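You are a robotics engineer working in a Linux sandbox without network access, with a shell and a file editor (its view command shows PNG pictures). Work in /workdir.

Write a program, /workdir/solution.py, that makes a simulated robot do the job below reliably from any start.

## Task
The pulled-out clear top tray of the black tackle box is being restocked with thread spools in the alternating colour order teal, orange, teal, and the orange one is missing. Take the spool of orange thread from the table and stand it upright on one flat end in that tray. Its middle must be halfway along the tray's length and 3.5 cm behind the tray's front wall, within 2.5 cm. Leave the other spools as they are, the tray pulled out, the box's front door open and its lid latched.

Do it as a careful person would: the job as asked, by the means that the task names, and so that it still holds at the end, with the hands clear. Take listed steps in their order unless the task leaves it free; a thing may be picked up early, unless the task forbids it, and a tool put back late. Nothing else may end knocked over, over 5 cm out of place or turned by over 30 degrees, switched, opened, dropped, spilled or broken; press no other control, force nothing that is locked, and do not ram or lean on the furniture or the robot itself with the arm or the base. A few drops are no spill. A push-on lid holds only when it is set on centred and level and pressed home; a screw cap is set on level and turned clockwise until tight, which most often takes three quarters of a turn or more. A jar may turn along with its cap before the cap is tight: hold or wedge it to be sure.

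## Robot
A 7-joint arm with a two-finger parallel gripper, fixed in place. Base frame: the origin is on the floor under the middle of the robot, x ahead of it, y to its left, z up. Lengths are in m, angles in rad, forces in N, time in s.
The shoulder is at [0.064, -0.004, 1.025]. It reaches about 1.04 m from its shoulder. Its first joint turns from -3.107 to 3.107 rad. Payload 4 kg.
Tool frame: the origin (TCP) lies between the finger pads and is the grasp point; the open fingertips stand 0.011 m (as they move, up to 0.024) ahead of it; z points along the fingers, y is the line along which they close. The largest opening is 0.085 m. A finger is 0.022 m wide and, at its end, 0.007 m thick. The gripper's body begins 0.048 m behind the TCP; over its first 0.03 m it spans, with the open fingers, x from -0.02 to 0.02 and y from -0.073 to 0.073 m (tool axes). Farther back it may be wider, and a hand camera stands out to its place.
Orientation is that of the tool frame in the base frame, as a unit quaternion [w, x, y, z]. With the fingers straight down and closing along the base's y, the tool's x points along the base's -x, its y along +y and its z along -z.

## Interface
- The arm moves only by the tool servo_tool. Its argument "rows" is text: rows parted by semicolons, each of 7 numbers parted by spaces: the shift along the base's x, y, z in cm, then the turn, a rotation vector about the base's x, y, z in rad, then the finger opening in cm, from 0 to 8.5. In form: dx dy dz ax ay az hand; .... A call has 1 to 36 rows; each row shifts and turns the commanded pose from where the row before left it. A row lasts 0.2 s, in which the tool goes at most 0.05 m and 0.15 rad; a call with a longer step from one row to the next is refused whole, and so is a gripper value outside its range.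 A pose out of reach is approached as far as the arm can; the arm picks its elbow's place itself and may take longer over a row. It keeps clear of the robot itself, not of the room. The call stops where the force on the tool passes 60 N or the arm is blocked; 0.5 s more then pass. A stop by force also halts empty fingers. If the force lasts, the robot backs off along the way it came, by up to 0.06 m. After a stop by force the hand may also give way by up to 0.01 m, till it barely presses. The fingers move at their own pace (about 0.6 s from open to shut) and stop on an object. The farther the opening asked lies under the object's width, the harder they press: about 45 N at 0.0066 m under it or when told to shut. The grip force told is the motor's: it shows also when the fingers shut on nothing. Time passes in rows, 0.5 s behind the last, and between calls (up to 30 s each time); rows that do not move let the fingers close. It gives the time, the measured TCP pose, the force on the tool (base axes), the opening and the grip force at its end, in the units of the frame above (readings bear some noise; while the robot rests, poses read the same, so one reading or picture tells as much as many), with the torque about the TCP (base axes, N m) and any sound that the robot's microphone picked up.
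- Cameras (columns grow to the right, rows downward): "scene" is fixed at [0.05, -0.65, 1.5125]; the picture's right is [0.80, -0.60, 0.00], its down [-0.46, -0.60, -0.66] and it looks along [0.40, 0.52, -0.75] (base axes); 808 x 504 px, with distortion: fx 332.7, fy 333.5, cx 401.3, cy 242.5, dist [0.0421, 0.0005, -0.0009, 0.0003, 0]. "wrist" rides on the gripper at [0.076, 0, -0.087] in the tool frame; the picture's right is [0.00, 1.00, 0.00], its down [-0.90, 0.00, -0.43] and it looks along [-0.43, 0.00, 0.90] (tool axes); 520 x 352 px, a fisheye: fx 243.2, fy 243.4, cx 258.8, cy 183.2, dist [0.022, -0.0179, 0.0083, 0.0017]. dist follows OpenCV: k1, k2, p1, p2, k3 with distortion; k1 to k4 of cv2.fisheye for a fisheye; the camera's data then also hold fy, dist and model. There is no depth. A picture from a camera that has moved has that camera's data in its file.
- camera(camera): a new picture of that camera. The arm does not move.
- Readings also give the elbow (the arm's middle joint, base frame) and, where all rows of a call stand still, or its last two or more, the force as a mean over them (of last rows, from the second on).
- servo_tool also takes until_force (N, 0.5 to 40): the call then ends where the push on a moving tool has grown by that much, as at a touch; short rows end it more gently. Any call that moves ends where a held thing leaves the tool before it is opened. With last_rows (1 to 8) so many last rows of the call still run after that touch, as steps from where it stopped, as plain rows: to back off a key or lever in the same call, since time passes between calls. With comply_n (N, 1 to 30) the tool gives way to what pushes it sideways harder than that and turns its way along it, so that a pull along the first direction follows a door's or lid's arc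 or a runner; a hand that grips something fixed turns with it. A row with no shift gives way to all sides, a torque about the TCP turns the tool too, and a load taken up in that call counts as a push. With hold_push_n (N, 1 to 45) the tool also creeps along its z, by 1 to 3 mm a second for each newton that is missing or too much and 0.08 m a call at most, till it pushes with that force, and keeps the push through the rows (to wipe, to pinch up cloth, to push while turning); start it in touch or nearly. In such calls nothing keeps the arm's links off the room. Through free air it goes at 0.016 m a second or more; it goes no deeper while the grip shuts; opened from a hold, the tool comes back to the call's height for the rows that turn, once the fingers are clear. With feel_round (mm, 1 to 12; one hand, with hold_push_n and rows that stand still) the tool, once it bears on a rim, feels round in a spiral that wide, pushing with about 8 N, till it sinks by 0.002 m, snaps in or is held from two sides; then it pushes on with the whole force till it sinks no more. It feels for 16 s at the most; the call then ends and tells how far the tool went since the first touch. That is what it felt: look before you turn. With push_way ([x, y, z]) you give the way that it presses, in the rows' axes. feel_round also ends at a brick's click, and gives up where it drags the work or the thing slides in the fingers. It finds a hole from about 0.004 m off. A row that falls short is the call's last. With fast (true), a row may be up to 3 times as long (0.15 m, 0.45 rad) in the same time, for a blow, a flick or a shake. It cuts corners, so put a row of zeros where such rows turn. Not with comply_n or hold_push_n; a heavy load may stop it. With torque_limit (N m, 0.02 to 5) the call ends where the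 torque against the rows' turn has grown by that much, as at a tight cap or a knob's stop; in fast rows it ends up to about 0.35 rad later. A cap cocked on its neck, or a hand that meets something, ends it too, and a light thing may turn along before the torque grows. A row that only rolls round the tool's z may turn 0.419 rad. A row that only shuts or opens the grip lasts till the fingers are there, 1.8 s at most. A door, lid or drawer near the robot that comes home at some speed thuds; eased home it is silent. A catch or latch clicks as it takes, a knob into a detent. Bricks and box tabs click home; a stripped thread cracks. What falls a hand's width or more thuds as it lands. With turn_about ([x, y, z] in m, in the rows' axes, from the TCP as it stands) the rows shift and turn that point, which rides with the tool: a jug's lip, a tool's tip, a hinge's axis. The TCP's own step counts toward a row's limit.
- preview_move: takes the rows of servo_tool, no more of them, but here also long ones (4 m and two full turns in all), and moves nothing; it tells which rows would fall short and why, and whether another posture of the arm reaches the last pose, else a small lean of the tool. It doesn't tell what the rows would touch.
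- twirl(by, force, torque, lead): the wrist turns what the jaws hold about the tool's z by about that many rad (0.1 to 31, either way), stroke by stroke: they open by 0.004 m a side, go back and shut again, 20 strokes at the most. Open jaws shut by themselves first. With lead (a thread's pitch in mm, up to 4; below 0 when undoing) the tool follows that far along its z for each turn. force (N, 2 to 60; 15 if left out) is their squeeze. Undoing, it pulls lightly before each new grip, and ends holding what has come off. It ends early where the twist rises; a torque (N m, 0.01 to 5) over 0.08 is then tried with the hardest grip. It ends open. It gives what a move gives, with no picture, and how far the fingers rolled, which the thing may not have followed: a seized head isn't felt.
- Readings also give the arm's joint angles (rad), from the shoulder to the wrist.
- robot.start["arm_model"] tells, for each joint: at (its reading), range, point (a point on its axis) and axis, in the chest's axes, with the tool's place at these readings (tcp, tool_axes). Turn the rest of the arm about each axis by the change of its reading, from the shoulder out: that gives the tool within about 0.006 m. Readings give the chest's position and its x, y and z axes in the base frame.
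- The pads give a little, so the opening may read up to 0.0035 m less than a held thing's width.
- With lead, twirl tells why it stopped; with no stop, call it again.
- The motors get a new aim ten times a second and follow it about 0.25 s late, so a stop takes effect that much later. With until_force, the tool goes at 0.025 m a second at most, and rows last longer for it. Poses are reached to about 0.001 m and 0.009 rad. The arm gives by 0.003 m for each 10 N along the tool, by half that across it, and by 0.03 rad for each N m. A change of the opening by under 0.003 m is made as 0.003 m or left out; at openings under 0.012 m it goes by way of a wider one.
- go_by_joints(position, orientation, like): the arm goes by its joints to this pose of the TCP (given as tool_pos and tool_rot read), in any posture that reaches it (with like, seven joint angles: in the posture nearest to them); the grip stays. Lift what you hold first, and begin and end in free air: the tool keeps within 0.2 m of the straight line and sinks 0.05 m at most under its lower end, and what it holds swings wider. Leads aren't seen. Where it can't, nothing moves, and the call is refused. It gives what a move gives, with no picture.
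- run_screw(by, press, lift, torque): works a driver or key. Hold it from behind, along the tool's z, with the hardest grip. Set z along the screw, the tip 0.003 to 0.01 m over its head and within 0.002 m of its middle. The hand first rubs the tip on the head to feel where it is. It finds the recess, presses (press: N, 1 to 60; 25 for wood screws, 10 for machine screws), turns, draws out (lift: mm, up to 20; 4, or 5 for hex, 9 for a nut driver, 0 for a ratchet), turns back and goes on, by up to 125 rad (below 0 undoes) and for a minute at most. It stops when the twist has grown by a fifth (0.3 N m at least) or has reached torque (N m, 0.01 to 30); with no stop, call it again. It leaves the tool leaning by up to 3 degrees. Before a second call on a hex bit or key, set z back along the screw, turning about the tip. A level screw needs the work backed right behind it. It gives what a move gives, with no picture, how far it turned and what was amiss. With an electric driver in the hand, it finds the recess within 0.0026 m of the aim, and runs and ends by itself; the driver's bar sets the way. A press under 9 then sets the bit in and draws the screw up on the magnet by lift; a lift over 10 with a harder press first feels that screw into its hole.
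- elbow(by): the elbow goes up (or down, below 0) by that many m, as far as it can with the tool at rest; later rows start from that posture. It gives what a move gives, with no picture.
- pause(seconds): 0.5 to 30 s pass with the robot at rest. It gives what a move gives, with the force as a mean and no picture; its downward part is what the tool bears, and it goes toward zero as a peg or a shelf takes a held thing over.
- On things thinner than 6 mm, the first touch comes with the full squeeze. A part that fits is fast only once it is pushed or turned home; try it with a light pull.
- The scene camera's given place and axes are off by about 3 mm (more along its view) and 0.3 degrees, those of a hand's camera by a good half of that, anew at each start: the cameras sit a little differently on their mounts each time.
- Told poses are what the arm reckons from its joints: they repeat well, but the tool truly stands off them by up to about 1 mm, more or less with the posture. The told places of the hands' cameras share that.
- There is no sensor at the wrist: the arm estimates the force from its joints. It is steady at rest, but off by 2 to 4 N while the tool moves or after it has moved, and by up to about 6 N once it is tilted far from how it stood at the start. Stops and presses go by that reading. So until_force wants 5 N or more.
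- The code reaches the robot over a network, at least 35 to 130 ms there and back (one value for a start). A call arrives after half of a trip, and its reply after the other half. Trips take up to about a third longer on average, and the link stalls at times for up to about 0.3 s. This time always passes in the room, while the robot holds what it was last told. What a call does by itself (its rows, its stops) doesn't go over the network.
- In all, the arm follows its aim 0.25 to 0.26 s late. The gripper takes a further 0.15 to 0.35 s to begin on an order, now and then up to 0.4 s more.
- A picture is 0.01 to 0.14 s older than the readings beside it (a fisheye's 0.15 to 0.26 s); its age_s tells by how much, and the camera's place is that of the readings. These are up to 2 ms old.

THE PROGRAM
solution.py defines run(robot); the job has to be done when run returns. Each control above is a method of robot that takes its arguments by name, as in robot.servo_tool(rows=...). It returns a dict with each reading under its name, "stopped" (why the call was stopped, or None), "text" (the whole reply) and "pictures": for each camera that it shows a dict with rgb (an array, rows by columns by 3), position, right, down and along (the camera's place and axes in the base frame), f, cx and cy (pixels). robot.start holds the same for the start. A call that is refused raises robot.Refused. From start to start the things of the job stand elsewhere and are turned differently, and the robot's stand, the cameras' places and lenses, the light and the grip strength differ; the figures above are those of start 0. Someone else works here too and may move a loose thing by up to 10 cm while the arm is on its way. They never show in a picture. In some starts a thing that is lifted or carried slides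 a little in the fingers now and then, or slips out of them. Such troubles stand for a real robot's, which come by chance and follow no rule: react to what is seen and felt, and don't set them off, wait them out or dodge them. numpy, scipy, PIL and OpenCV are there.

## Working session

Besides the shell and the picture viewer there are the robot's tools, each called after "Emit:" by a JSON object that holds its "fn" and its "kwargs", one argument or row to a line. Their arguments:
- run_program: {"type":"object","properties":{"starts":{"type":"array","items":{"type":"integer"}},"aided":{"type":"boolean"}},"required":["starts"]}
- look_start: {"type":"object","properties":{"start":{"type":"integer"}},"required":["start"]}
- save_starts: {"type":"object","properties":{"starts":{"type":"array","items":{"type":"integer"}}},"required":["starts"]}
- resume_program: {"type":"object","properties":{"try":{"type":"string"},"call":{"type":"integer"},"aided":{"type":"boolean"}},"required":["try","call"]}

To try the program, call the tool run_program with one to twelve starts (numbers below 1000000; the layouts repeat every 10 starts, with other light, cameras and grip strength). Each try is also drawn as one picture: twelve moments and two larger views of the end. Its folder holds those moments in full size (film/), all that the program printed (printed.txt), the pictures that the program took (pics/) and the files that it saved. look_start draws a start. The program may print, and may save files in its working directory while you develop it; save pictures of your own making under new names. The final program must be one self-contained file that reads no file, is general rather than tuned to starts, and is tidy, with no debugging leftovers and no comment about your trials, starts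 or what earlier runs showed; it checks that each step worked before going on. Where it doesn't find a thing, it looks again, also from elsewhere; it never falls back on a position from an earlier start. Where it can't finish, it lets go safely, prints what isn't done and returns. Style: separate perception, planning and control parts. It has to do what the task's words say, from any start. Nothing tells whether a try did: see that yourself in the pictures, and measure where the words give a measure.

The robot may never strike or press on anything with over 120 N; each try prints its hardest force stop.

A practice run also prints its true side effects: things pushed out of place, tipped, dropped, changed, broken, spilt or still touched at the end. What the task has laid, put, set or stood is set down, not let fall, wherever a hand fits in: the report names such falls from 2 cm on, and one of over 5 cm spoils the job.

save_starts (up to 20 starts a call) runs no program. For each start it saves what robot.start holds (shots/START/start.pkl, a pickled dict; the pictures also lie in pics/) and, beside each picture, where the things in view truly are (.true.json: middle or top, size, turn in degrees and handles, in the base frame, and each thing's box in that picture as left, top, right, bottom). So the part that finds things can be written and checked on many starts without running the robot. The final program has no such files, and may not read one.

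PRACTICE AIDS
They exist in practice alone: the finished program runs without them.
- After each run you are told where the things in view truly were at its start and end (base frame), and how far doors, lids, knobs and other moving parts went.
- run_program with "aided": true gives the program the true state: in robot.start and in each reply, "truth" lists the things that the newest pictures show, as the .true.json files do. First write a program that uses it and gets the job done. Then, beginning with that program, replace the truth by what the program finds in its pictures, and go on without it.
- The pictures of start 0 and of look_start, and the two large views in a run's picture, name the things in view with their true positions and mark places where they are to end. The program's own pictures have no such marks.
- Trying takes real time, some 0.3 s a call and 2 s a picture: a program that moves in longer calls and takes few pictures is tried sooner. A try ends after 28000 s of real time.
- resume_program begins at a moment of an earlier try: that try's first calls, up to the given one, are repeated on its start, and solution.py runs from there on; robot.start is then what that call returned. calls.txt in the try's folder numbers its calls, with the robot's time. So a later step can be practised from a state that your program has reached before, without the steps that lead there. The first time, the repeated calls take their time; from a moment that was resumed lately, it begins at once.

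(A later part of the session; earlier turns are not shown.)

Emit:
{"fn": "run_program", "kwargs": {
  "starts": [20,21,22,23,24,25,26,27,28,29]
}}

```text
start 20: the program ran to its end; ended at 75 s after 55 calls; force stops 0; side effects: none; picture: runs/020_start20/film.png
truly, at the start (base frame, m): thread spool middle [0.5, 0.0, 0.768], turned -90.0 degrees; tackle box top tray compartment top [0.812, 0.035, 0.865], turned -83.0 degrees; curtain ring middle [0.54, 0.225, 0.76], turned -90.0 degrees; thread spool middle [0.48, 0.1, 0.768], turned -90.0 degrees; curtain ring middle [0.54, 0.178, 0.76], turned -90.0 degrees; curtain ring middle [0.59, 0.225, 0.76], turned -90.0 degrees; curtain ring middle [0.59, 0.178, 0.76], turned -90.0 degrees; curtain ring middle [0.64, 0.225, 0.76], turned -90.0 degrees; curtain ring middle [0.64, 0.178, 0.76], turned -90.0 degrees
truly, at the end (base frame, m): thread spool middle [0.775, 0.026, 0.878], turned -92.0 degrees; tackle box top tray compartment top [0.813, 0.035, 0.865], turned -83.0 degrees; tackle box lid latch middle [0.822, 0.036, 0.979], turned to 0.0 degrees (shut 0.0, open 90.0); thread spool middle [0.785, -0.069, 0.878], turned -90.0 degrees; thread spool middle [0.761, 0.129, 0.878], turned -90.0 degrees; tackle box top tray middle [0.812, 0.035, 0.87], slid to 0.1191 (shut 0.0, open 0.12); tackle box handle middle [0.916, 0.047, 1.054], turned to -0.0 degrees (shut 0.0, open 90.0); thread spool middle [0.48, 0.1, 0.768], turned -90.0 degrees; tackle box front door middle [0.765, 0.031, 0.767], turned to 92.0 degrees (shut 0.0, open 92.0); tackle box lid middle [0.934, 0.05, 1.016], turned to -0.0 degrees (shut 0.0, open 100.0); cream tube middle [0.67, -0.17, 0.77], turned -165.0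 degrees; curtain ring middle [0.59, 0.178, 0.76], turned -90.0 degrees; curtain ring middle [0.64, 0.178, 0.76], turned -90.0 degrees; curtain ring middle [0.54, 0.178, 0.76], turned -90.0 degrees; curtain ring middle [0.59, 0.225, 0.76], turned -90.0 degrees; curtain ring middle [0.64, 0.225, 0.76], turned -90.0 degrees
truly, parts that move: tackle box lid latch turns from 0 (shut) to 90 (open) degrees: 0 at the start, 0 to 0 on the way, 0 at the end; tackle box top tray slides from 0 (shut) to 120 (open) mm: 120 at the start, 119.1 to 120 on the way, 119.1 at the end; tackle box handle turns from 0 (shut) to 90 (open) degrees: -0 at the start, -0 to -0 on the way, -0 at the end; tackle box front door turns from 0 (shut) to 92 (open) degrees: 92 at the start, 92 to 92 on the way, 92 at the end; tackle box lid turns from 0 (shut) to 100 (open) degrees: -0 at the start, -0 to -0 on the way, -0 at the end; tackle box middle tray slides from 0 (shut) to 120 (open) mm: 0 at the start, 0 to 0 on the way, 0 at the end; tackle box bottom tray slides from 0 (shut) to 120 (open) mm: 0 at the start, 0 to 0 on the way, 0 at the end
Done: the orange spool stands upright at its place in the tray.

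start 21: the program ran to its end; ended at 77 s after 63 calls; force stops 0; side effects: none; picture: runs/020_start21/film.png
truly, at the start (base frame, m): thread spool middle [0.55, -0.1, 0.768], turned -90.0 degrees; tackle box top tray compartment top [0.862, -0.065, 0.865], turned -83.0 degrees; catalog middle [0.535, -0.29, 0.757], turned -96.0 degrees; catalog middle [0.485, -0.52, 0.757], turned -98.0 degrees; thread spool middle [0.53, 0.0, 0.768], turned -90.0 degrees
truly, at the end (base frame, m): thread spool middle [0.826, -0.071, 0.878], turned -91.0 degrees; tackle box top tray compartment top [0.862, -0.065, 0.865], turned -83.0 degrees; tackle box lid latch middle [0.872, -0.064, 0.979], turned to 0.0 degrees (shut 0.0, open 90.0); thread spool middle [0.834, -0.169, 0.878], turned -90.0 degrees; thread spool middle [0.81, 0.029, 0.878], turned -90.0 degrees; tackle box top tray middle [0.861, -0.065, 0.87], slid to 0.1199 (shut 0.0, open 0.12); tackle box handle middle [0.966, -0.053, 1.054], turned to -0.0 degrees (shut 0.0, open 90.0); thread spool middle [0.53, 0.0, 0.768], turned -90.0 degrees; tackle box front door middle [0.815, -0.07, 0.767], turned to 92.0 degrees (shut 0.0, open 92.0); tackle box lid middle [0.984, -0.05, 1.016], turned to -0.0 degrees (shut 0.0, open 100.0); curtain ring middle [0.64, 0.078, 0.76], turned -90.0 degrees; curtain ring middle [0.69, 0.078, 0.76], turned -90.0 degrees; cream tube middle [0.719, -0.27, 0.77], turned -165.0 degrees; curtain ring middle [0.59, 0.078, 0.76], turned -90.0 degrees; curtain ring middle [0.64, 0.125, 0.76], turned -90.0 degrees; curtain ring middle [0.69, 0.125, 0.76], turned -90.0 degrees
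truly, parts that move: tackle box lid latch turns from 0 (shut) to 90 (open) degrees: 0 at the start, 0 to 0 on the way, 0 at the end; tackle box top tray slides from 0 (shut) to 120 (open) mm: 120 at the start, 119.9 to 120 on the way, 119.9 at the end; tackle box handle turns from 0 (shut) to 90 (open) degrees: -0 at the start, -0 to -0 on the way, -0 at the end; tackle box front door turns from 0 (shut) to 92 (open) degrees: 92 at the start, 92 to 92 on the way, 92 at the end; tackle box lid turns from 0 (shut) to 100 (open) degrees: -0 at the start, -0 to -0 on the way, -0 at the end; tackle box middle tray slides from 0 (shut) to 120 (open) mm: 0 at the start, 0 to 0 on the way, 0 at the end; tackle box bottom tray slides from 0 (shut) to 120 (open) mm: 0 at the start, 0 to 0 on the way, 0 at the end
Done: the orange spool stands upright at its place in the tray.

start 22: the program ran to its end; ended at 87 s after 61 calls; force stops 0; side effects: none; picture: runs/020_start22/film.png
truly, at the start (base frame, m): thread spool middle [0.55, -0.05, 0.768], turned -90.0 degrees; tackle box top tray compartment top [0.862, -0.015, 0.865], turned -83.0 degrees; thread spool middle [0.53, 0.05, 0.768], turned -90.0 degrees; curtain ring middle [0.59, 0.128, 0.76], turned -90.0 degrees; curtain ring middle [0.59, 0.175, 0.76], turned -90.0 degrees; curtain ring middle [0.64, 0.128, 0.76], turned -90.0 degrees; curtain ring middle [0.64, 0.175, 0.76], turned -90.0 degrees; thread spool middle [0.81, 0.079, 0.878], turned -90.0 degrees; curtain ring middle [0.69, 0.128, 0.76], turned -90.0 degrees; tackle box lid latch middle [0.872, -0.014, 0.979], turned to 0.0 degrees (shut 0.0, open 90.0); curtain ring middle [0.69, 0.175, 0.76], turned -90.0 degrees
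truly, at the end (base frame, m): thread spool middle [0.821, -0.022, 0.878], turned -93.0 degrees; tackle box top tray compartment top [0.862, -0.015, 0.865], turned -83.0 degrees; tackle box lid latch middle [0.872, -0.014, 0.979], turned to 0.0 degrees (shut 0.0, open 90.0); thread spool middle [0.835, -0.119, 0.878], turned -90.0 degrees; thread spool middle [0.81, 0.079, 0.878], turned -90.0 degrees; tackle box top tray middle [0.861, -0.015, 0.87], slid to 0.1197 (shut 0.0, open 0.12); tackle box handle middle [0.966, -0.003, 1.054], turned to -0.0 degrees (shut 0.0, open 90.0); thread spool middle [0.53, 0.05, 0.768], turned -90.0 degrees; tackle box front door middle [0.815, -0.02, 0.767], turned to 92.0 degrees (shut 0.0, open 92.0); tackle box lid middle [0.984, 0.0, 1.016], turned to -0.0 degrees (shut 0.0, open 100.0); cream tube middle [0.719, -0.22, 0.77], turned -165.0 degrees; curtain ring middle [0.64, 0.128, 0.76], turned -90.0 degrees; curtain ring middle [0.69, 0.128, 0.76], turned -90.0 degrees; curtain ring middle [0.59, 0.128, 0.76], turned -90.0 degrees; curtain ring middle [0.64, 0.175, 0.76], turned -90.0 degrees; curtain ring middle [0.69, 0.175, 0.76], turned -90.0 degrees
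truly, parts that move: tackle box lid latch turns from 0 (shut) to 90 (open) degrees: 0 at the start, 0 to 0 on the way, 0 at the end; tackle box top tray slides from 0 (shut) to 120 (open) mm: 120 at the start, 119.7 to 120 on the way, 119.7 at the end; tackle box handle turns from 0 (shut) to 90 (open) degrees: -0 at the start, -0 to -0 on the way, -0 at the end; tackle box front door turns from 0 (shut) to 92 (open) degrees: 92 at the start, 92 to 92 on the way, 92 at the end; tackle box lid turns from 0 (shut) to 100 (open) degrees: -0 at the start, -0 to -0 on the way, -0 at the end; tackle box middle tray slides from 0 (shut) to 120 (open) mm: 0 at the start, 0 to 0 on the way, 0 at the end; tackle box bottom tray slides from 0 (shut) to 120 (open) mm: 0 at the start, 0 to 0 on the way, 0 at the end
Done: the orange spool stands upright at its place in the tray.

start 23: the program ran to its end; ended at 68 s after 55 calls; force stops 0; side effects: none; picture: runs/020_start23/film.png
truly, at the start (base frame, m): thread spool middle [0.5, 0.0, 0.768], turned -90.0 degrees; tackle box top tray compartment top [0.812, 0.035, 0.865], turned -83.0 degrees; catalog middle [0.485, -0.19, 0.757], turned -96.0 degrees; thread spool middle [0.784, -0.069, 0.878], turned -90.0 degrees; cream tube middle [0.67, -0.17, 0.77], turned -165.0 degrees; tackle box lid latch middle [0.822, 0.036, 0.979], turned to 0.0 degrees (shut 0.0, open 90.0); thread spool middle [0.48, 0.1, 0.768], turned -90.0 degrees; cream tube middle [0.67, -0.25, 0.77], turned -170.0 degrees; tackle box top tray middle [0.811, 0.035, 0.87], slid to 0.12 (shut 0.0, open 0.12); thread spool middle [0.76, 0.129, 0.878], turned -90.0 degrees; cream tube middle [0.612, -0.335, 0.77], turned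 -152.0 degrees; tackle box front door middle [0.765, 0.031, 0.767], turned to 92.0 degrees (shut 0.0, open 92.0); curtain ring middle [0.54, 0.178, 0.76], turned -90.0 degrees; curtain ring middle [0.59, 0.178, 0.76], turned -90.0 degrees; curtain ring middle [0.64, 0.178, 0.76], turned -90.0 degrees; cream tube middle [0.64, -0.376, 0.77], turned -152.0 degrees
truly, at the end (base frame, m): thread spool middle [0.772, 0.027, 0.878], turned -90.0 degrees; tackle box top tray compartment top [0.813, 0.035, 0.865], turned -83.0 degrees; tackle box lid latch middle [0.822, 0.036, 0.979], turned to 0.0 degrees (shut 0.0, open 90.0); thread spool middle [0.761, 0.129, 0.878], turned -90.0 degrees; thread spool middle [0.785, -0.069, 0.878], turned -90.0 degrees; tackle box top tray middle [0.812, 0.035, 0.87], slid to 0.1193 (shut 0.0, open 0.12); tackle box handle middle [0.916, 0.047, 1.054], turned to -0.0 degrees (shut 0.0, open 90.0); thread spool middle [0.48, 0.1, 0.768], turned -90.0 degrees; tackle box front door middle [0.765, 0.031, 0.767], turned to 92.0 degrees (shut 0.0, open 92.0); tackle box lid middle [0.934, 0.05, 1.016], turned to -0.0 degrees (shut 0.0, open 100.0); curtain ring middle [0.59, 0.178, 0.76], turned -90.0 degrees; curtain ring middle [0.64, 0.178, 0.76], turned -90.0 degrees; cream tube middle [0.67, -0.17, 0.77], turned -165.0 degrees; curtain ring middle [0.54, 0.178, 0.76], turned -90.0 degrees; curtain ring middle [0.59, 0.225, 0.76], turned -90.0 degrees; curtain ring middle [0.64, 0.225, 0.76], turned -90.0 degrees
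truly, parts that move: tackle box lid latch turns from 0 (shut) to 90 (open) degrees: 0 at the start, 0 to 0 on the way, 0 at the end; tackle box top tray slides from 0 (shut) to 120 (open) mm: 120 at the start, 119.3 to 120 on the way, 119.3 at the end; tackle box front door turns from 0 (shut) to 92 (open) degrees: 92 at the start, 92 to 92 on the way, 92 at the end; tackle box handle turns from 0 (shut) to 90 (open) degrees: -0 at the start, -0 to -0 on the way, -0 at the end; tackle box lid turns from 0 (shut) to 100 (open) degrees: -0 at the start, -0 to -0 on the way, -0 at the end; tackle box middle tray slides from 0 (shut) to 120 (open) mm: 0 at the start, 0 to 0 on the way, 0 at the end; tackle box bottom tray slides from 0 (shut) to 120 (open) mm: 0 at the start, 0 to 0 on the way, 0 at the end
Done: the orange spool stands upright at its place in the tray.

start 24: the program ran to its end; ended at 78 s after 55 calls; force stops 0; side effects: none; picture: runs/020_start24/film.png
truly, at the start (base frame, m): thread spool middle [0.55, -0.1, 0.768], turned -90.0 degrees; tackle box top tray compartment top [0.862, -0.065, 0.865], turned -83.0 degrees; catalog middle [0.485, -0.52, 0.757], turned -98.0 degrees; catalog middle [0.535, -0.29, 0.757], turned -96.0 degrees
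truly, at the end (base frame, m): thread spool middle [0.819, -0.069, 0.878], turned -100.0 degrees; tackle box top tray compartment top [0.863, -0.065, 0.865], turned -83.0 degrees; tackle box lid latch middle [0.872, -0.064, 0.979], turned to 0.0 degrees (shut 0.0, open 90.0); thread spool middle [0.835, -0.169, 0.878], turned -90.0 degrees; thread spool middle [0.811, 0.029, 0.878], turned -90.0 degrees; tackle box top tray middle [0.862, -0.065, 0.87], slid to 0.1191 (shut 0.0, open 0.12); tackle box handle middle [0.966, -0.053, 1.054], turned to -0.0 degrees (shut 0.0, open 90.0); thread spool middle [0.53, 0.0, 0.768], turned -90.0 degrees; tackle box front door middle [0.815, -0.07, 0.767], turned to 92.0 degrees (shut 0.0, open 92.0); tackle box lid middle [0.984, -0.05, 1.016], turned to -0.0 degrees (shut 0.0, open 100.0); curtain ring middle [0.64, 0.078, 0.76], turned -90.0 degrees; curtain ring middle [0.69, 0.078, 0.76], turned -90.0 degrees; cream tube middle [0.719, -0.27, 0.77], turned -165.0 degrees; curtain ring middle [0.59, 0.078, 0.76], turned -90.0 degrees; curtain ring middle [0.64, 0.125, 0.76], turned -90.0 degrees; curtain ring middle [0.69, 0.125, 0.76], turned -90.0 degrees
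truly, parts that move: tackle box lid latch turns from 0 (shut) to 90 (open) degrees: 0 at the start, 0 to 0 on the way, 0 at the end; tackle box top tray slides from 0 (shut) to 120 (open) mm: 120 at the start, 119.1 to 120 on the way, 119.1 at the end; tackle box handle turns from 0 (shut) to 90 (open) degrees: -0 at the start, -0 to -0 on the way, -0 at the end; tackle box front door turns from 0 (shut) to 92 (open) degrees: 92 at the start, 92 to 92 on the way, 92 at the end; tackle box lid turns from 0 (shut) to 100 (open) degrees: -0 at the start, -0 to -0 on the way, -0 at the end; tackle box middle tray slides from 0 (shut) to 120 (open) mm: 0 at the start, 0 to 0 on the way, 0 at the end; tackle box bottom tray slides from 0 (shut) to 120 (open) mm: 0 at the start, 0 to 0 on the way, 0 at the end
Done: the orange spool stands upright at its place in the tray.

start 25: the program ran to its end; ended at 69 s after 55 calls; force stops 0; side effects: none; picture: runs/020_start25/film.png
truly, at the start (base frame, m): thread spool middle [0.55, -0.05, 0.768], turned -90.0 degrees; tackle box top tray compartment top [0.862, -0.015, 0.865], turned -83.0 degrees; thread spool middle [0.53, 0.05, 0.768], turned -90.0 degrees; catalog middle [0.535, -0.24, 0.757], turned -96.0 degrees; curtain ring middle [0.59, 0.128, 0.76], turned -90.0 degrees; curtain ring middle [0.64, 0.128, 0.76], turned -90.0 degrees; thread spool middle [0.834, -0.119, 0.878], turned -90.0 degrees; curtain ring middle [0.59, 0.175, 0.76], turned -90.0 degrees; cream tube middle [0.719, -0.22, 0.77], turned -165.0 degrees; thread spool middle [0.81, 0.079, 0.878], turned -90.0 degrees; tackle box lid latch middle [0.872, -0.014, 0.979], turned to 0.0 degrees (shut 0.0, open 90.0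); curtain ring middle [0.69, 0.128, 0.76], turned -90.0 degrees; curtain ring middle [0.64, 0.175, 0.76], turned -90.0 degrees; tackle box top tray middle [0.861, -0.015, 0.87], slid to 0.12 (shut 0.0, open 0.12); curtain ring middle [0.69, 0.175, 0.76], turned -90.0 degrees; cream tube middle [0.719, -0.3, 0.77], turned -170.0 degrees
truly, at the end (base frame, m): thread spool middle [0.824, -0.021, 0.878], turned -90.0 degrees; tackle box top tray compartment top [0.862, -0.015, 0.865], turned -83.0 degrees; tackle box lid latch middle [0.872, -0.014, 0.979], turned to 0.0 degrees (shut 0.0, open 90.0); thread spool middle [0.81, 0.079, 0.878], turned -90.0 degrees; thread spool middle [0.835, -0.119, 0.878], turned -90.0 degrees; tackle box top tray middle [0.861, -0.015, 0.87], slid to 0.1197 (shut 0.0, open 0.12); tackle box handle middle [0.966, -0.003, 1.054], turned to -0.0 degrees (shut 0.0, open 90.0); thread spool middle [0.53, 0.05, 0.768], turned -90.0 degrees; tackle box front door middle [0.815, -0.02, 0.767], turned to 92.0 degrees (shut 0.0, open 92.0); tackle box lid middle [0.984, 0.0, 1.016], turned to -0.0 degrees (shut 0.0, open 100.0); curtain ring middle [0.64, 0.128, 0.76], turned -90.0 degrees; curtain ring middle [0.69, 0.128, 0.76], turned -90.0 degrees; cream tube middle [0.719, -0.22, 0.77], turned -165.0 degrees; curtain ring middle [0.59, 0.128, 0.76], turned -90.0 degrees; curtain ring middle [0.64, 0.175, 0.76], turned -90.0 degrees; curtain ring middle [0.69, 0.175, 0.76], turned -90.0 degrees
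truly, parts that move: tackle box lid latch turns from 0 (shut) to 90 (open) degrees: 0 at the start, 0 to 0 on the way, 0 at the end; tackle box top tray slides from 0 (shut) to 120 (open) mm: 120 at the start, 119.7 to 120 on the way, 119.7 at the end; tackle box handle turns from 0 (shut) to 90 (open) degrees: -0 at the start, -0 to -0 on the way, -0 at the end; tackle box front door turns from 0 (shut) to 92 (open) degrees: 92 at the start, 92 to 92 on the way, 92 at the end; tackle box lid turns from 0 (shut) to 100 (open) degrees: -0 at the start, -0 to -0 on the way, -0 at the end; tackle box middle tray slides from 0 (shut) to 120 (open) mm: 0 at the start, 0 to 0 on the way, 0 at the end; tackle box bottom tray slides from 0 (shut) to 120 (open) mm: 0 at the start, 0 to 0 on the way, 0 at the end
Done: the orange spool stands upright at its place in the tray.

start 26: the program ran to its end; ended at 156 s after 128 calls; force stops 0; side effects: none; picture: runs/020_start26/film.png
truly, at the start (base frame, m): thread spool middle [0.5, 0.0, 0.768], turned -90.0 degrees; tackle box top tray compartment top [0.812, 0.035, 0.865], turned -83.0 degrees; thread spool middle [0.48, 0.1, 0.768], turned -90.0 degrees; curtain ring middle [0.54, 0.225, 0.76], turned -90.0 degrees
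truly, at the end (base frame, m): thread spool middle [0.774, 0.03, 0.878], turned -173.0 degrees; tackle box top tray compartment top [0.812, 0.035, 0.865], turned -83.0 degrees; tackle box lid latch middle [0.822, 0.036, 0.979], turned to 0.0 degrees (shut 0.0, open 90.0); thread spool middle [0.785, -0.069, 0.878], turned -90.0 degrees; thread spool middle [0.76, 0.129, 0.878], turned -90.0 degrees; tackle box top tray middle [0.811, 0.035, 0.87], slid to 0.1197 (shut 0.0, open 0.12); tackle box handle middle [0.916, 0.047, 1.054], turned to -0.0 degrees (shut 0.0, open 90.0); thread spool middle [0.48, 0.1, 0.768], turned -90.0 degrees; tackle box front door middle [0.765, 0.03, 0.767], turned to 92.0 degrees (shut 0.0, open 92.0); tackle box lid middle [0.934, 0.05, 1.016], turned to -0.0 degrees (shut 0.0, open 100.0); curtain ring middle [0.59, 0.178, 0.76], turned -90.0 degrees; cream tube middle [0.669, -0.17, 0.77], turned -165.0 degrees; curtain ring middle [0.64, 0.178, 0.76], turned -90.0 degrees; curtain ring middle [0.54, 0.178, 0.76], turned -90.0 degrees; curtain ring middle [0.59, 0.225, 0.76], turned -90.0 degrees; curtain ring middle [0.64, 0.225, 0.76], turned -90.0 degrees
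truly, parts that move: tackle box lid latch turns from 0 (shut) to 90 (open) degrees: 0 at the start, 0 to 0 on the way, 0 at the end; tackle box top tray slides from 0 (shut) to 120 (open) mm: 120 at the start, 119.7 to 120 on the way, 119.7 at the end; tackle box handle turns from 0 (shut) to 90 (open) degrees: -0 at the start, -0 to -0 on the way, -0 at the end; tackle box front door turns from 0 (shut) to 92 (open) degrees: 92 at the start, 92 to 92 on the way, 92 at the end; tackle box lid turns from 0 (shut) to 100 (open) degrees: -0 at the start, -0 to -0 on the way, -0 at the end; tackle box middle tray slides from 0 (shut) to 120 (open) mm: 0 at the start, 0 to 0 on the way, 0 at the end; tackle box bottom tray slides from 0 (shut) to 120 (open) mm: 0 at the start, 0 to 0 on the way, 0 at the end
Looking again: the spool slipped out of the fingers.
Looking again: the spool slipped out of the fingers.
Done: the orange spool stands upright at its place in the tray.

start 27: the program ran to its end; ended at 70 s after 63 calls; force stops 0; side effects: none; picture: runs/020_start27/film.png
truly, at the start (base frame, m): thread spool middle [0.55, -0.1, 0.768], turned -90.0 degrees; tackle box top tray compartment top [0.862, -0.065, 0.865], turned -83.0 degrees; curtain ring middle [0.59, 0.125, 0.76], turned -90.0 degrees; curtain ring middle [0.64, 0.125, 0.76], turned -90.0 degrees; curtain ring middle [0.59, 0.078, 0.76], turned -90.0 degrees; curtain ring middle [0.64, 0.078, 0.76], turned -90.0 degrees; curtain ring middle [0.69, 0.125, 0.76], turned -90.0 degrees; thread spool middle [0.53, 0.0, 0.768], turned -90.0 degrees
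truly, at the end (base frame, m): thread spool middle [0.824, -0.071, 0.878], turned -104.0 degrees; tackle box top tray compartment top [0.863, -0.065, 0.865], turned -83.0 degrees; tackle box lid latch middle [0.872, -0.064, 0.979], turned to 0.0 degrees (shut 0.0, open 90.0); thread spool middle [0.835, -0.169, 0.878], turned -90.0 degrees; thread spool middle [0.811, 0.029, 0.878], turned -90.0 degrees; tackle box top tray middle [0.862, -0.065, 0.87], slid to 0.1194 (shut 0.0, open 0.12); tackle box handle middle [0.966, -0.053, 1.054], turned to -0.0 degrees (shut 0.0, open 90.0); thread spool middle [0.53, 0.0, 0.768], turned -90.0 degrees; tackle box front door middle [0.815, -0.07, 0.767], turned to 92.0 degrees (shut 0.0, open 92.0); tackle box lid middle [0.984, -0.05, 1.016], turned to -0.0 degrees (shut 0.0, open 100.0); cream tube middle [0.719, -0.27, 0.77], turned -165.0 degrees; curtain ring middle [0.64, 0.078, 0.76], turned -90.0 degrees; curtain ring middle [0.69, 0.078, 0.76], turned -90.0 degrees; curtain ring middle [0.59, 0.078, 0.76], turned -90.0 degrees; curtain ring middle [0.64, 0.125, 0.76], turned -90.0 degrees; curtain ring middle [0.69, 0.125, 0.76], turned -90.0 degrees
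truly, parts that move: tackle box lid latch turns from 0 (shut) to 90 (open) degrees: 0 at the start, 0 to 0 on the way, 0 at the end; tackle box top tray slides from 0 (shut) to 120 (open) mm: 120 at the start, 119.4 to 120 on the way, 119.4 at the end; tackle box handle turns from 0 (shut) to 90 (open) degrees: -0 at the start, -0 to -0 on the way, -0 at the end; tackle box front door turns from 0 (shut) to 92 (open) degrees: 92 at the start, 92 to 92 on the way, 92 at the end; tackle box lid turns from 0 (shut) to 100 (open) degrees: -0 at the start, -0 to -0 on the way, -0 at the end; tackle box middle tray slides from 0 (shut) to 120 (open) mm: 0 at the start, 0 to 0 on the way, 0 at the end; tackle box bottom tray slides from 0 (shut) to 120 (open) mm: 0 at the start, 0 to 0 on the way, 0 at the end
Done: the orange spool stands upright at its place in the tray.

start 28: the program ran to its end; ended at 74 s after 55 calls; force stops 0; side effects: none; picture: runs/020_start28/film.png
truly, at the start (base frame, m): thread spool middle [0.55, -0.05, 0.768], turned -90.0 degrees; tackle box top tray compartment top [0.862, -0.015, 0.865], turned -83.0 degrees; thread spool middle [0.53, 0.05, 0.768], turned -90.0 degrees; curtain ring middle [0.59, 0.175, 0.76], turned -90.0 degrees; curtain ring middle [0.59, 0.128, 0.76], turned -90.0 degrees; curtain ring middle [0.64, 0.175, 0.76], turned -90.0 degrees; curtain ring middle [0.64, 0.128, 0.76], turned -90.0 degrees; curtain ring middle [0.69, 0.175, 0.76], turned -90.0 degrees; curtain ring middle [0.69, 0.128, 0.76], turned -90.0 degrees; thread spool middle [0.81, 0.079, 0.878], turned -90.0 degrees
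truly, at the end (base frame, m): thread spool middle [0.824, -0.021, 0.878], turned -91.0 degrees; tackle box top tray compartment top [0.862, -0.015, 0.865], turned -83.0 degrees; tackle box lid latch middle [0.872, -0.014, 0.979], turned to 0.0 degrees (shut 0.0, open 90.0); thread spool middle [0.81, 0.079, 0.878], turned -90.0 degrees; thread spool middle [0.835, -0.119, 0.878], turned -90.0 degrees; tackle box top tray middle [0.862, -0.015, 0.87], slid to 0.1196 (shut 0.0, open 0.12); tackle box handle middle [0.966, -0.003, 1.054], turned to -0.0 degrees (shut 0.0, open 90.0); thread spool middle [0.53, 0.05, 0.768], turned -90.0 degrees; tackle box front door middle [0.815, -0.02, 0.767], turned to 92.0 degrees (shut 0.0, open 92.0); tackle box lid middle [0.984, 0.0, 1.016], turned to -0.0 degrees (shut 0.0, open 100.0); curtain ring middle [0.64, 0.128, 0.76], turned -90.0 degrees; curtain ring middle [0.69, 0.128, 0.76], turned -90.0 degrees; cream tube middle [0.719, -0.22, 0.77], turned -165.0 degrees; curtain ring middle [0.59, 0.128, 0.76], turned -90.0 degrees; curtain ring middle [0.64, 0.175, 0.76], turned -90.0 degrees; curtain ring middle [0.69, 0.175, 0.76], turned -90.0 degrees
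truly, parts that move: tackle box lid latch turns from 0 (shut) to 90 (open) degrees: 0 at the start, 0 to 0 on the way, 0 at the end; tackle box top tray slides from 0 (shut) to 120 (open) mm: 120 at the start, 119.6 to 120 on the way, 119.6 at the end; tackle box handle turns from 0 (shut) to 90 (open) degrees: -0 at the start, -0 to -0 on the way, -0 at the end; tackle box front door turns from 0 (shut) to 92 (open) degrees: 92 at the start, 92 to 92 on the way, 92 at the end; tackle box lid turns from 0 (shut) to 100 (open) degrees: -0 at the start, -0 to -0 on the way, -0 at the end; tackle box middle tray slides from 0 (shut) to 120 (open) mm: 0 at the start, 0 to 0 on the way, 0 at the end; tackle box bottom tray slides from 0 (shut) to 120 (open) mm: 0 at the start, 0 to 0 on the way, 0 at the end
Done: the orange spool stands upright at its place in the tray.

start 29: the program ran to its end; ended at 69 s after 55 calls; force stops 0; side effects: none; picture: runs/020_start29/film.png
truly, at the start (base frame, m): thread spool middle [0.5, 0.0, 0.768], turned -90.0 degrees; tackle box top tray compartment top [0.812, 0.035, 0.865], turned -83.0 degrees; thread spool middle [0.76, 0.129, 0.878], turned -90.0 degrees; thread spool middle [0.48, 0.1, 0.768], turned -90.0 degrees; curtain ring middle [0.54, 0.178, 0.76], turned -90.0 degrees; curtain ring middle [0.54, 0.225, 0.76], turned -90.0 degrees; curtain ring middle [0.59, 0.178, 0.76], turned -90.0 degrees; curtain ring middle [0.59, 0.225, 0.76], turned -90.0 degrees; tackle box lid latch middle [0.822, 0.036, 0.979], turned to 0.0 degrees (shut 0.0, open 90.0); curtain ring middle [0.64, 0.178, 0.76], turned -90.0 degrees; curtain ring middle [0.64, 0.225, 0.76], turned -90.0 degrees; tackle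 box top tray middle [0.811, 0.035, 0.87], slid to 0.12 (shut 0.0, open 0.12); thread spool middle [0.784, -0.069, 0.878], turned -90.0 degrees; tackle box handle middle [0.916, 0.047, 1.054], turned to -0.0 degrees (shut 0.0, open 90.0); tackle box front door middle [0.765, 0.03, 0.767], turned to 92.0 degrees (shut 0.0, open 92.0); tackle box lid middle [0.934, 0.05, 1.016], turned to -0.0 degrees (shut 0.0, open 100.0)
truly, at the end (base frame, m): thread spool middle [0.773, 0.028, 0.878], turned -91.0 degrees; tackle box top tray compartment top [0.813, 0.035, 0.865], turned -83.0 degrees; tackle box lid latch middle [0.822, 0.036, 0.979], turned to 0.0 degrees (shut 0.0, open 90.0); thread spool middle [0.785, -0.069, 0.878], turned -90.0 degrees; thread spool middle [0.761, 0.129, 0.878], turned -90.0 degrees; tackle box top tray middle [0.812, 0.035, 0.87], slid to 0.1192 (shut 0.0, open 0.12); tackle box handle middle [0.916, 0.047, 1.054], turned to -0.0 degrees (shut 0.0, open 90.0); thread spool middle [0.48, 0.1, 0.768], turned -90.0 degrees; tackle box front door middle [0.765, 0.03, 0.767], turned to 92.0 degrees (shut 0.0, open 92.0); tackle box lid middle [0.934, 0.05, 1.016], turned to -0.0 degrees (shut 0.0, open 100.0); curtain ring middle [0.59, 0.178, 0.76], turned -90.0 degrees; cream tube middle [0.669, -0.17, 0.77], turned -165.0 degrees; curtain ring middle [0.64, 0.178, 0.76], turned -90.0 degrees; curtain ring middle [0.54, 0.178, 0.76], turned -90.0 degrees; curtain ring middle [0.59, 0.225, 0.76], turned -90.0 degrees; curtain ring middle [0.64, 0.225, 0.76], turned -90.0 degrees
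truly, parts that move: tackle box lid latch turns from 0 (shut) to 90 (open) degrees: 0 at the start, 0 to 0 on the way, 0 at the end; tackle box top tray slides from 0 (shut) to 120 (open) mm: 120 at the start, 119.2 to 120 on the way, 119.2 at the end; tackle box handle turns from 0 (shut) to 90 (open) degrees: -0 at the start, -0 to -0 on the way, -0 at the end; tackle box front door turns from 0 (shut) to 92 (open) degrees: 92 at the start, 92 to 92 on the way, 92 at the end; tackle box lid turns from 0 (shut) to 100 (open) degrees: -0 at the start, -0 to -0 on the way, -0 at the end; tackle box middle tray slides from 0 (shut) to 120 (open) mm: 0 at the start, 0 to 0 on the way, 0 at the end; tackle box bottom tray slides from 0 (shut) to 120 (open) mm: 0 at the start, 0 to 0 on the way, 0 at the end
Done: the orange spool stands upright at its place in the tray.
```

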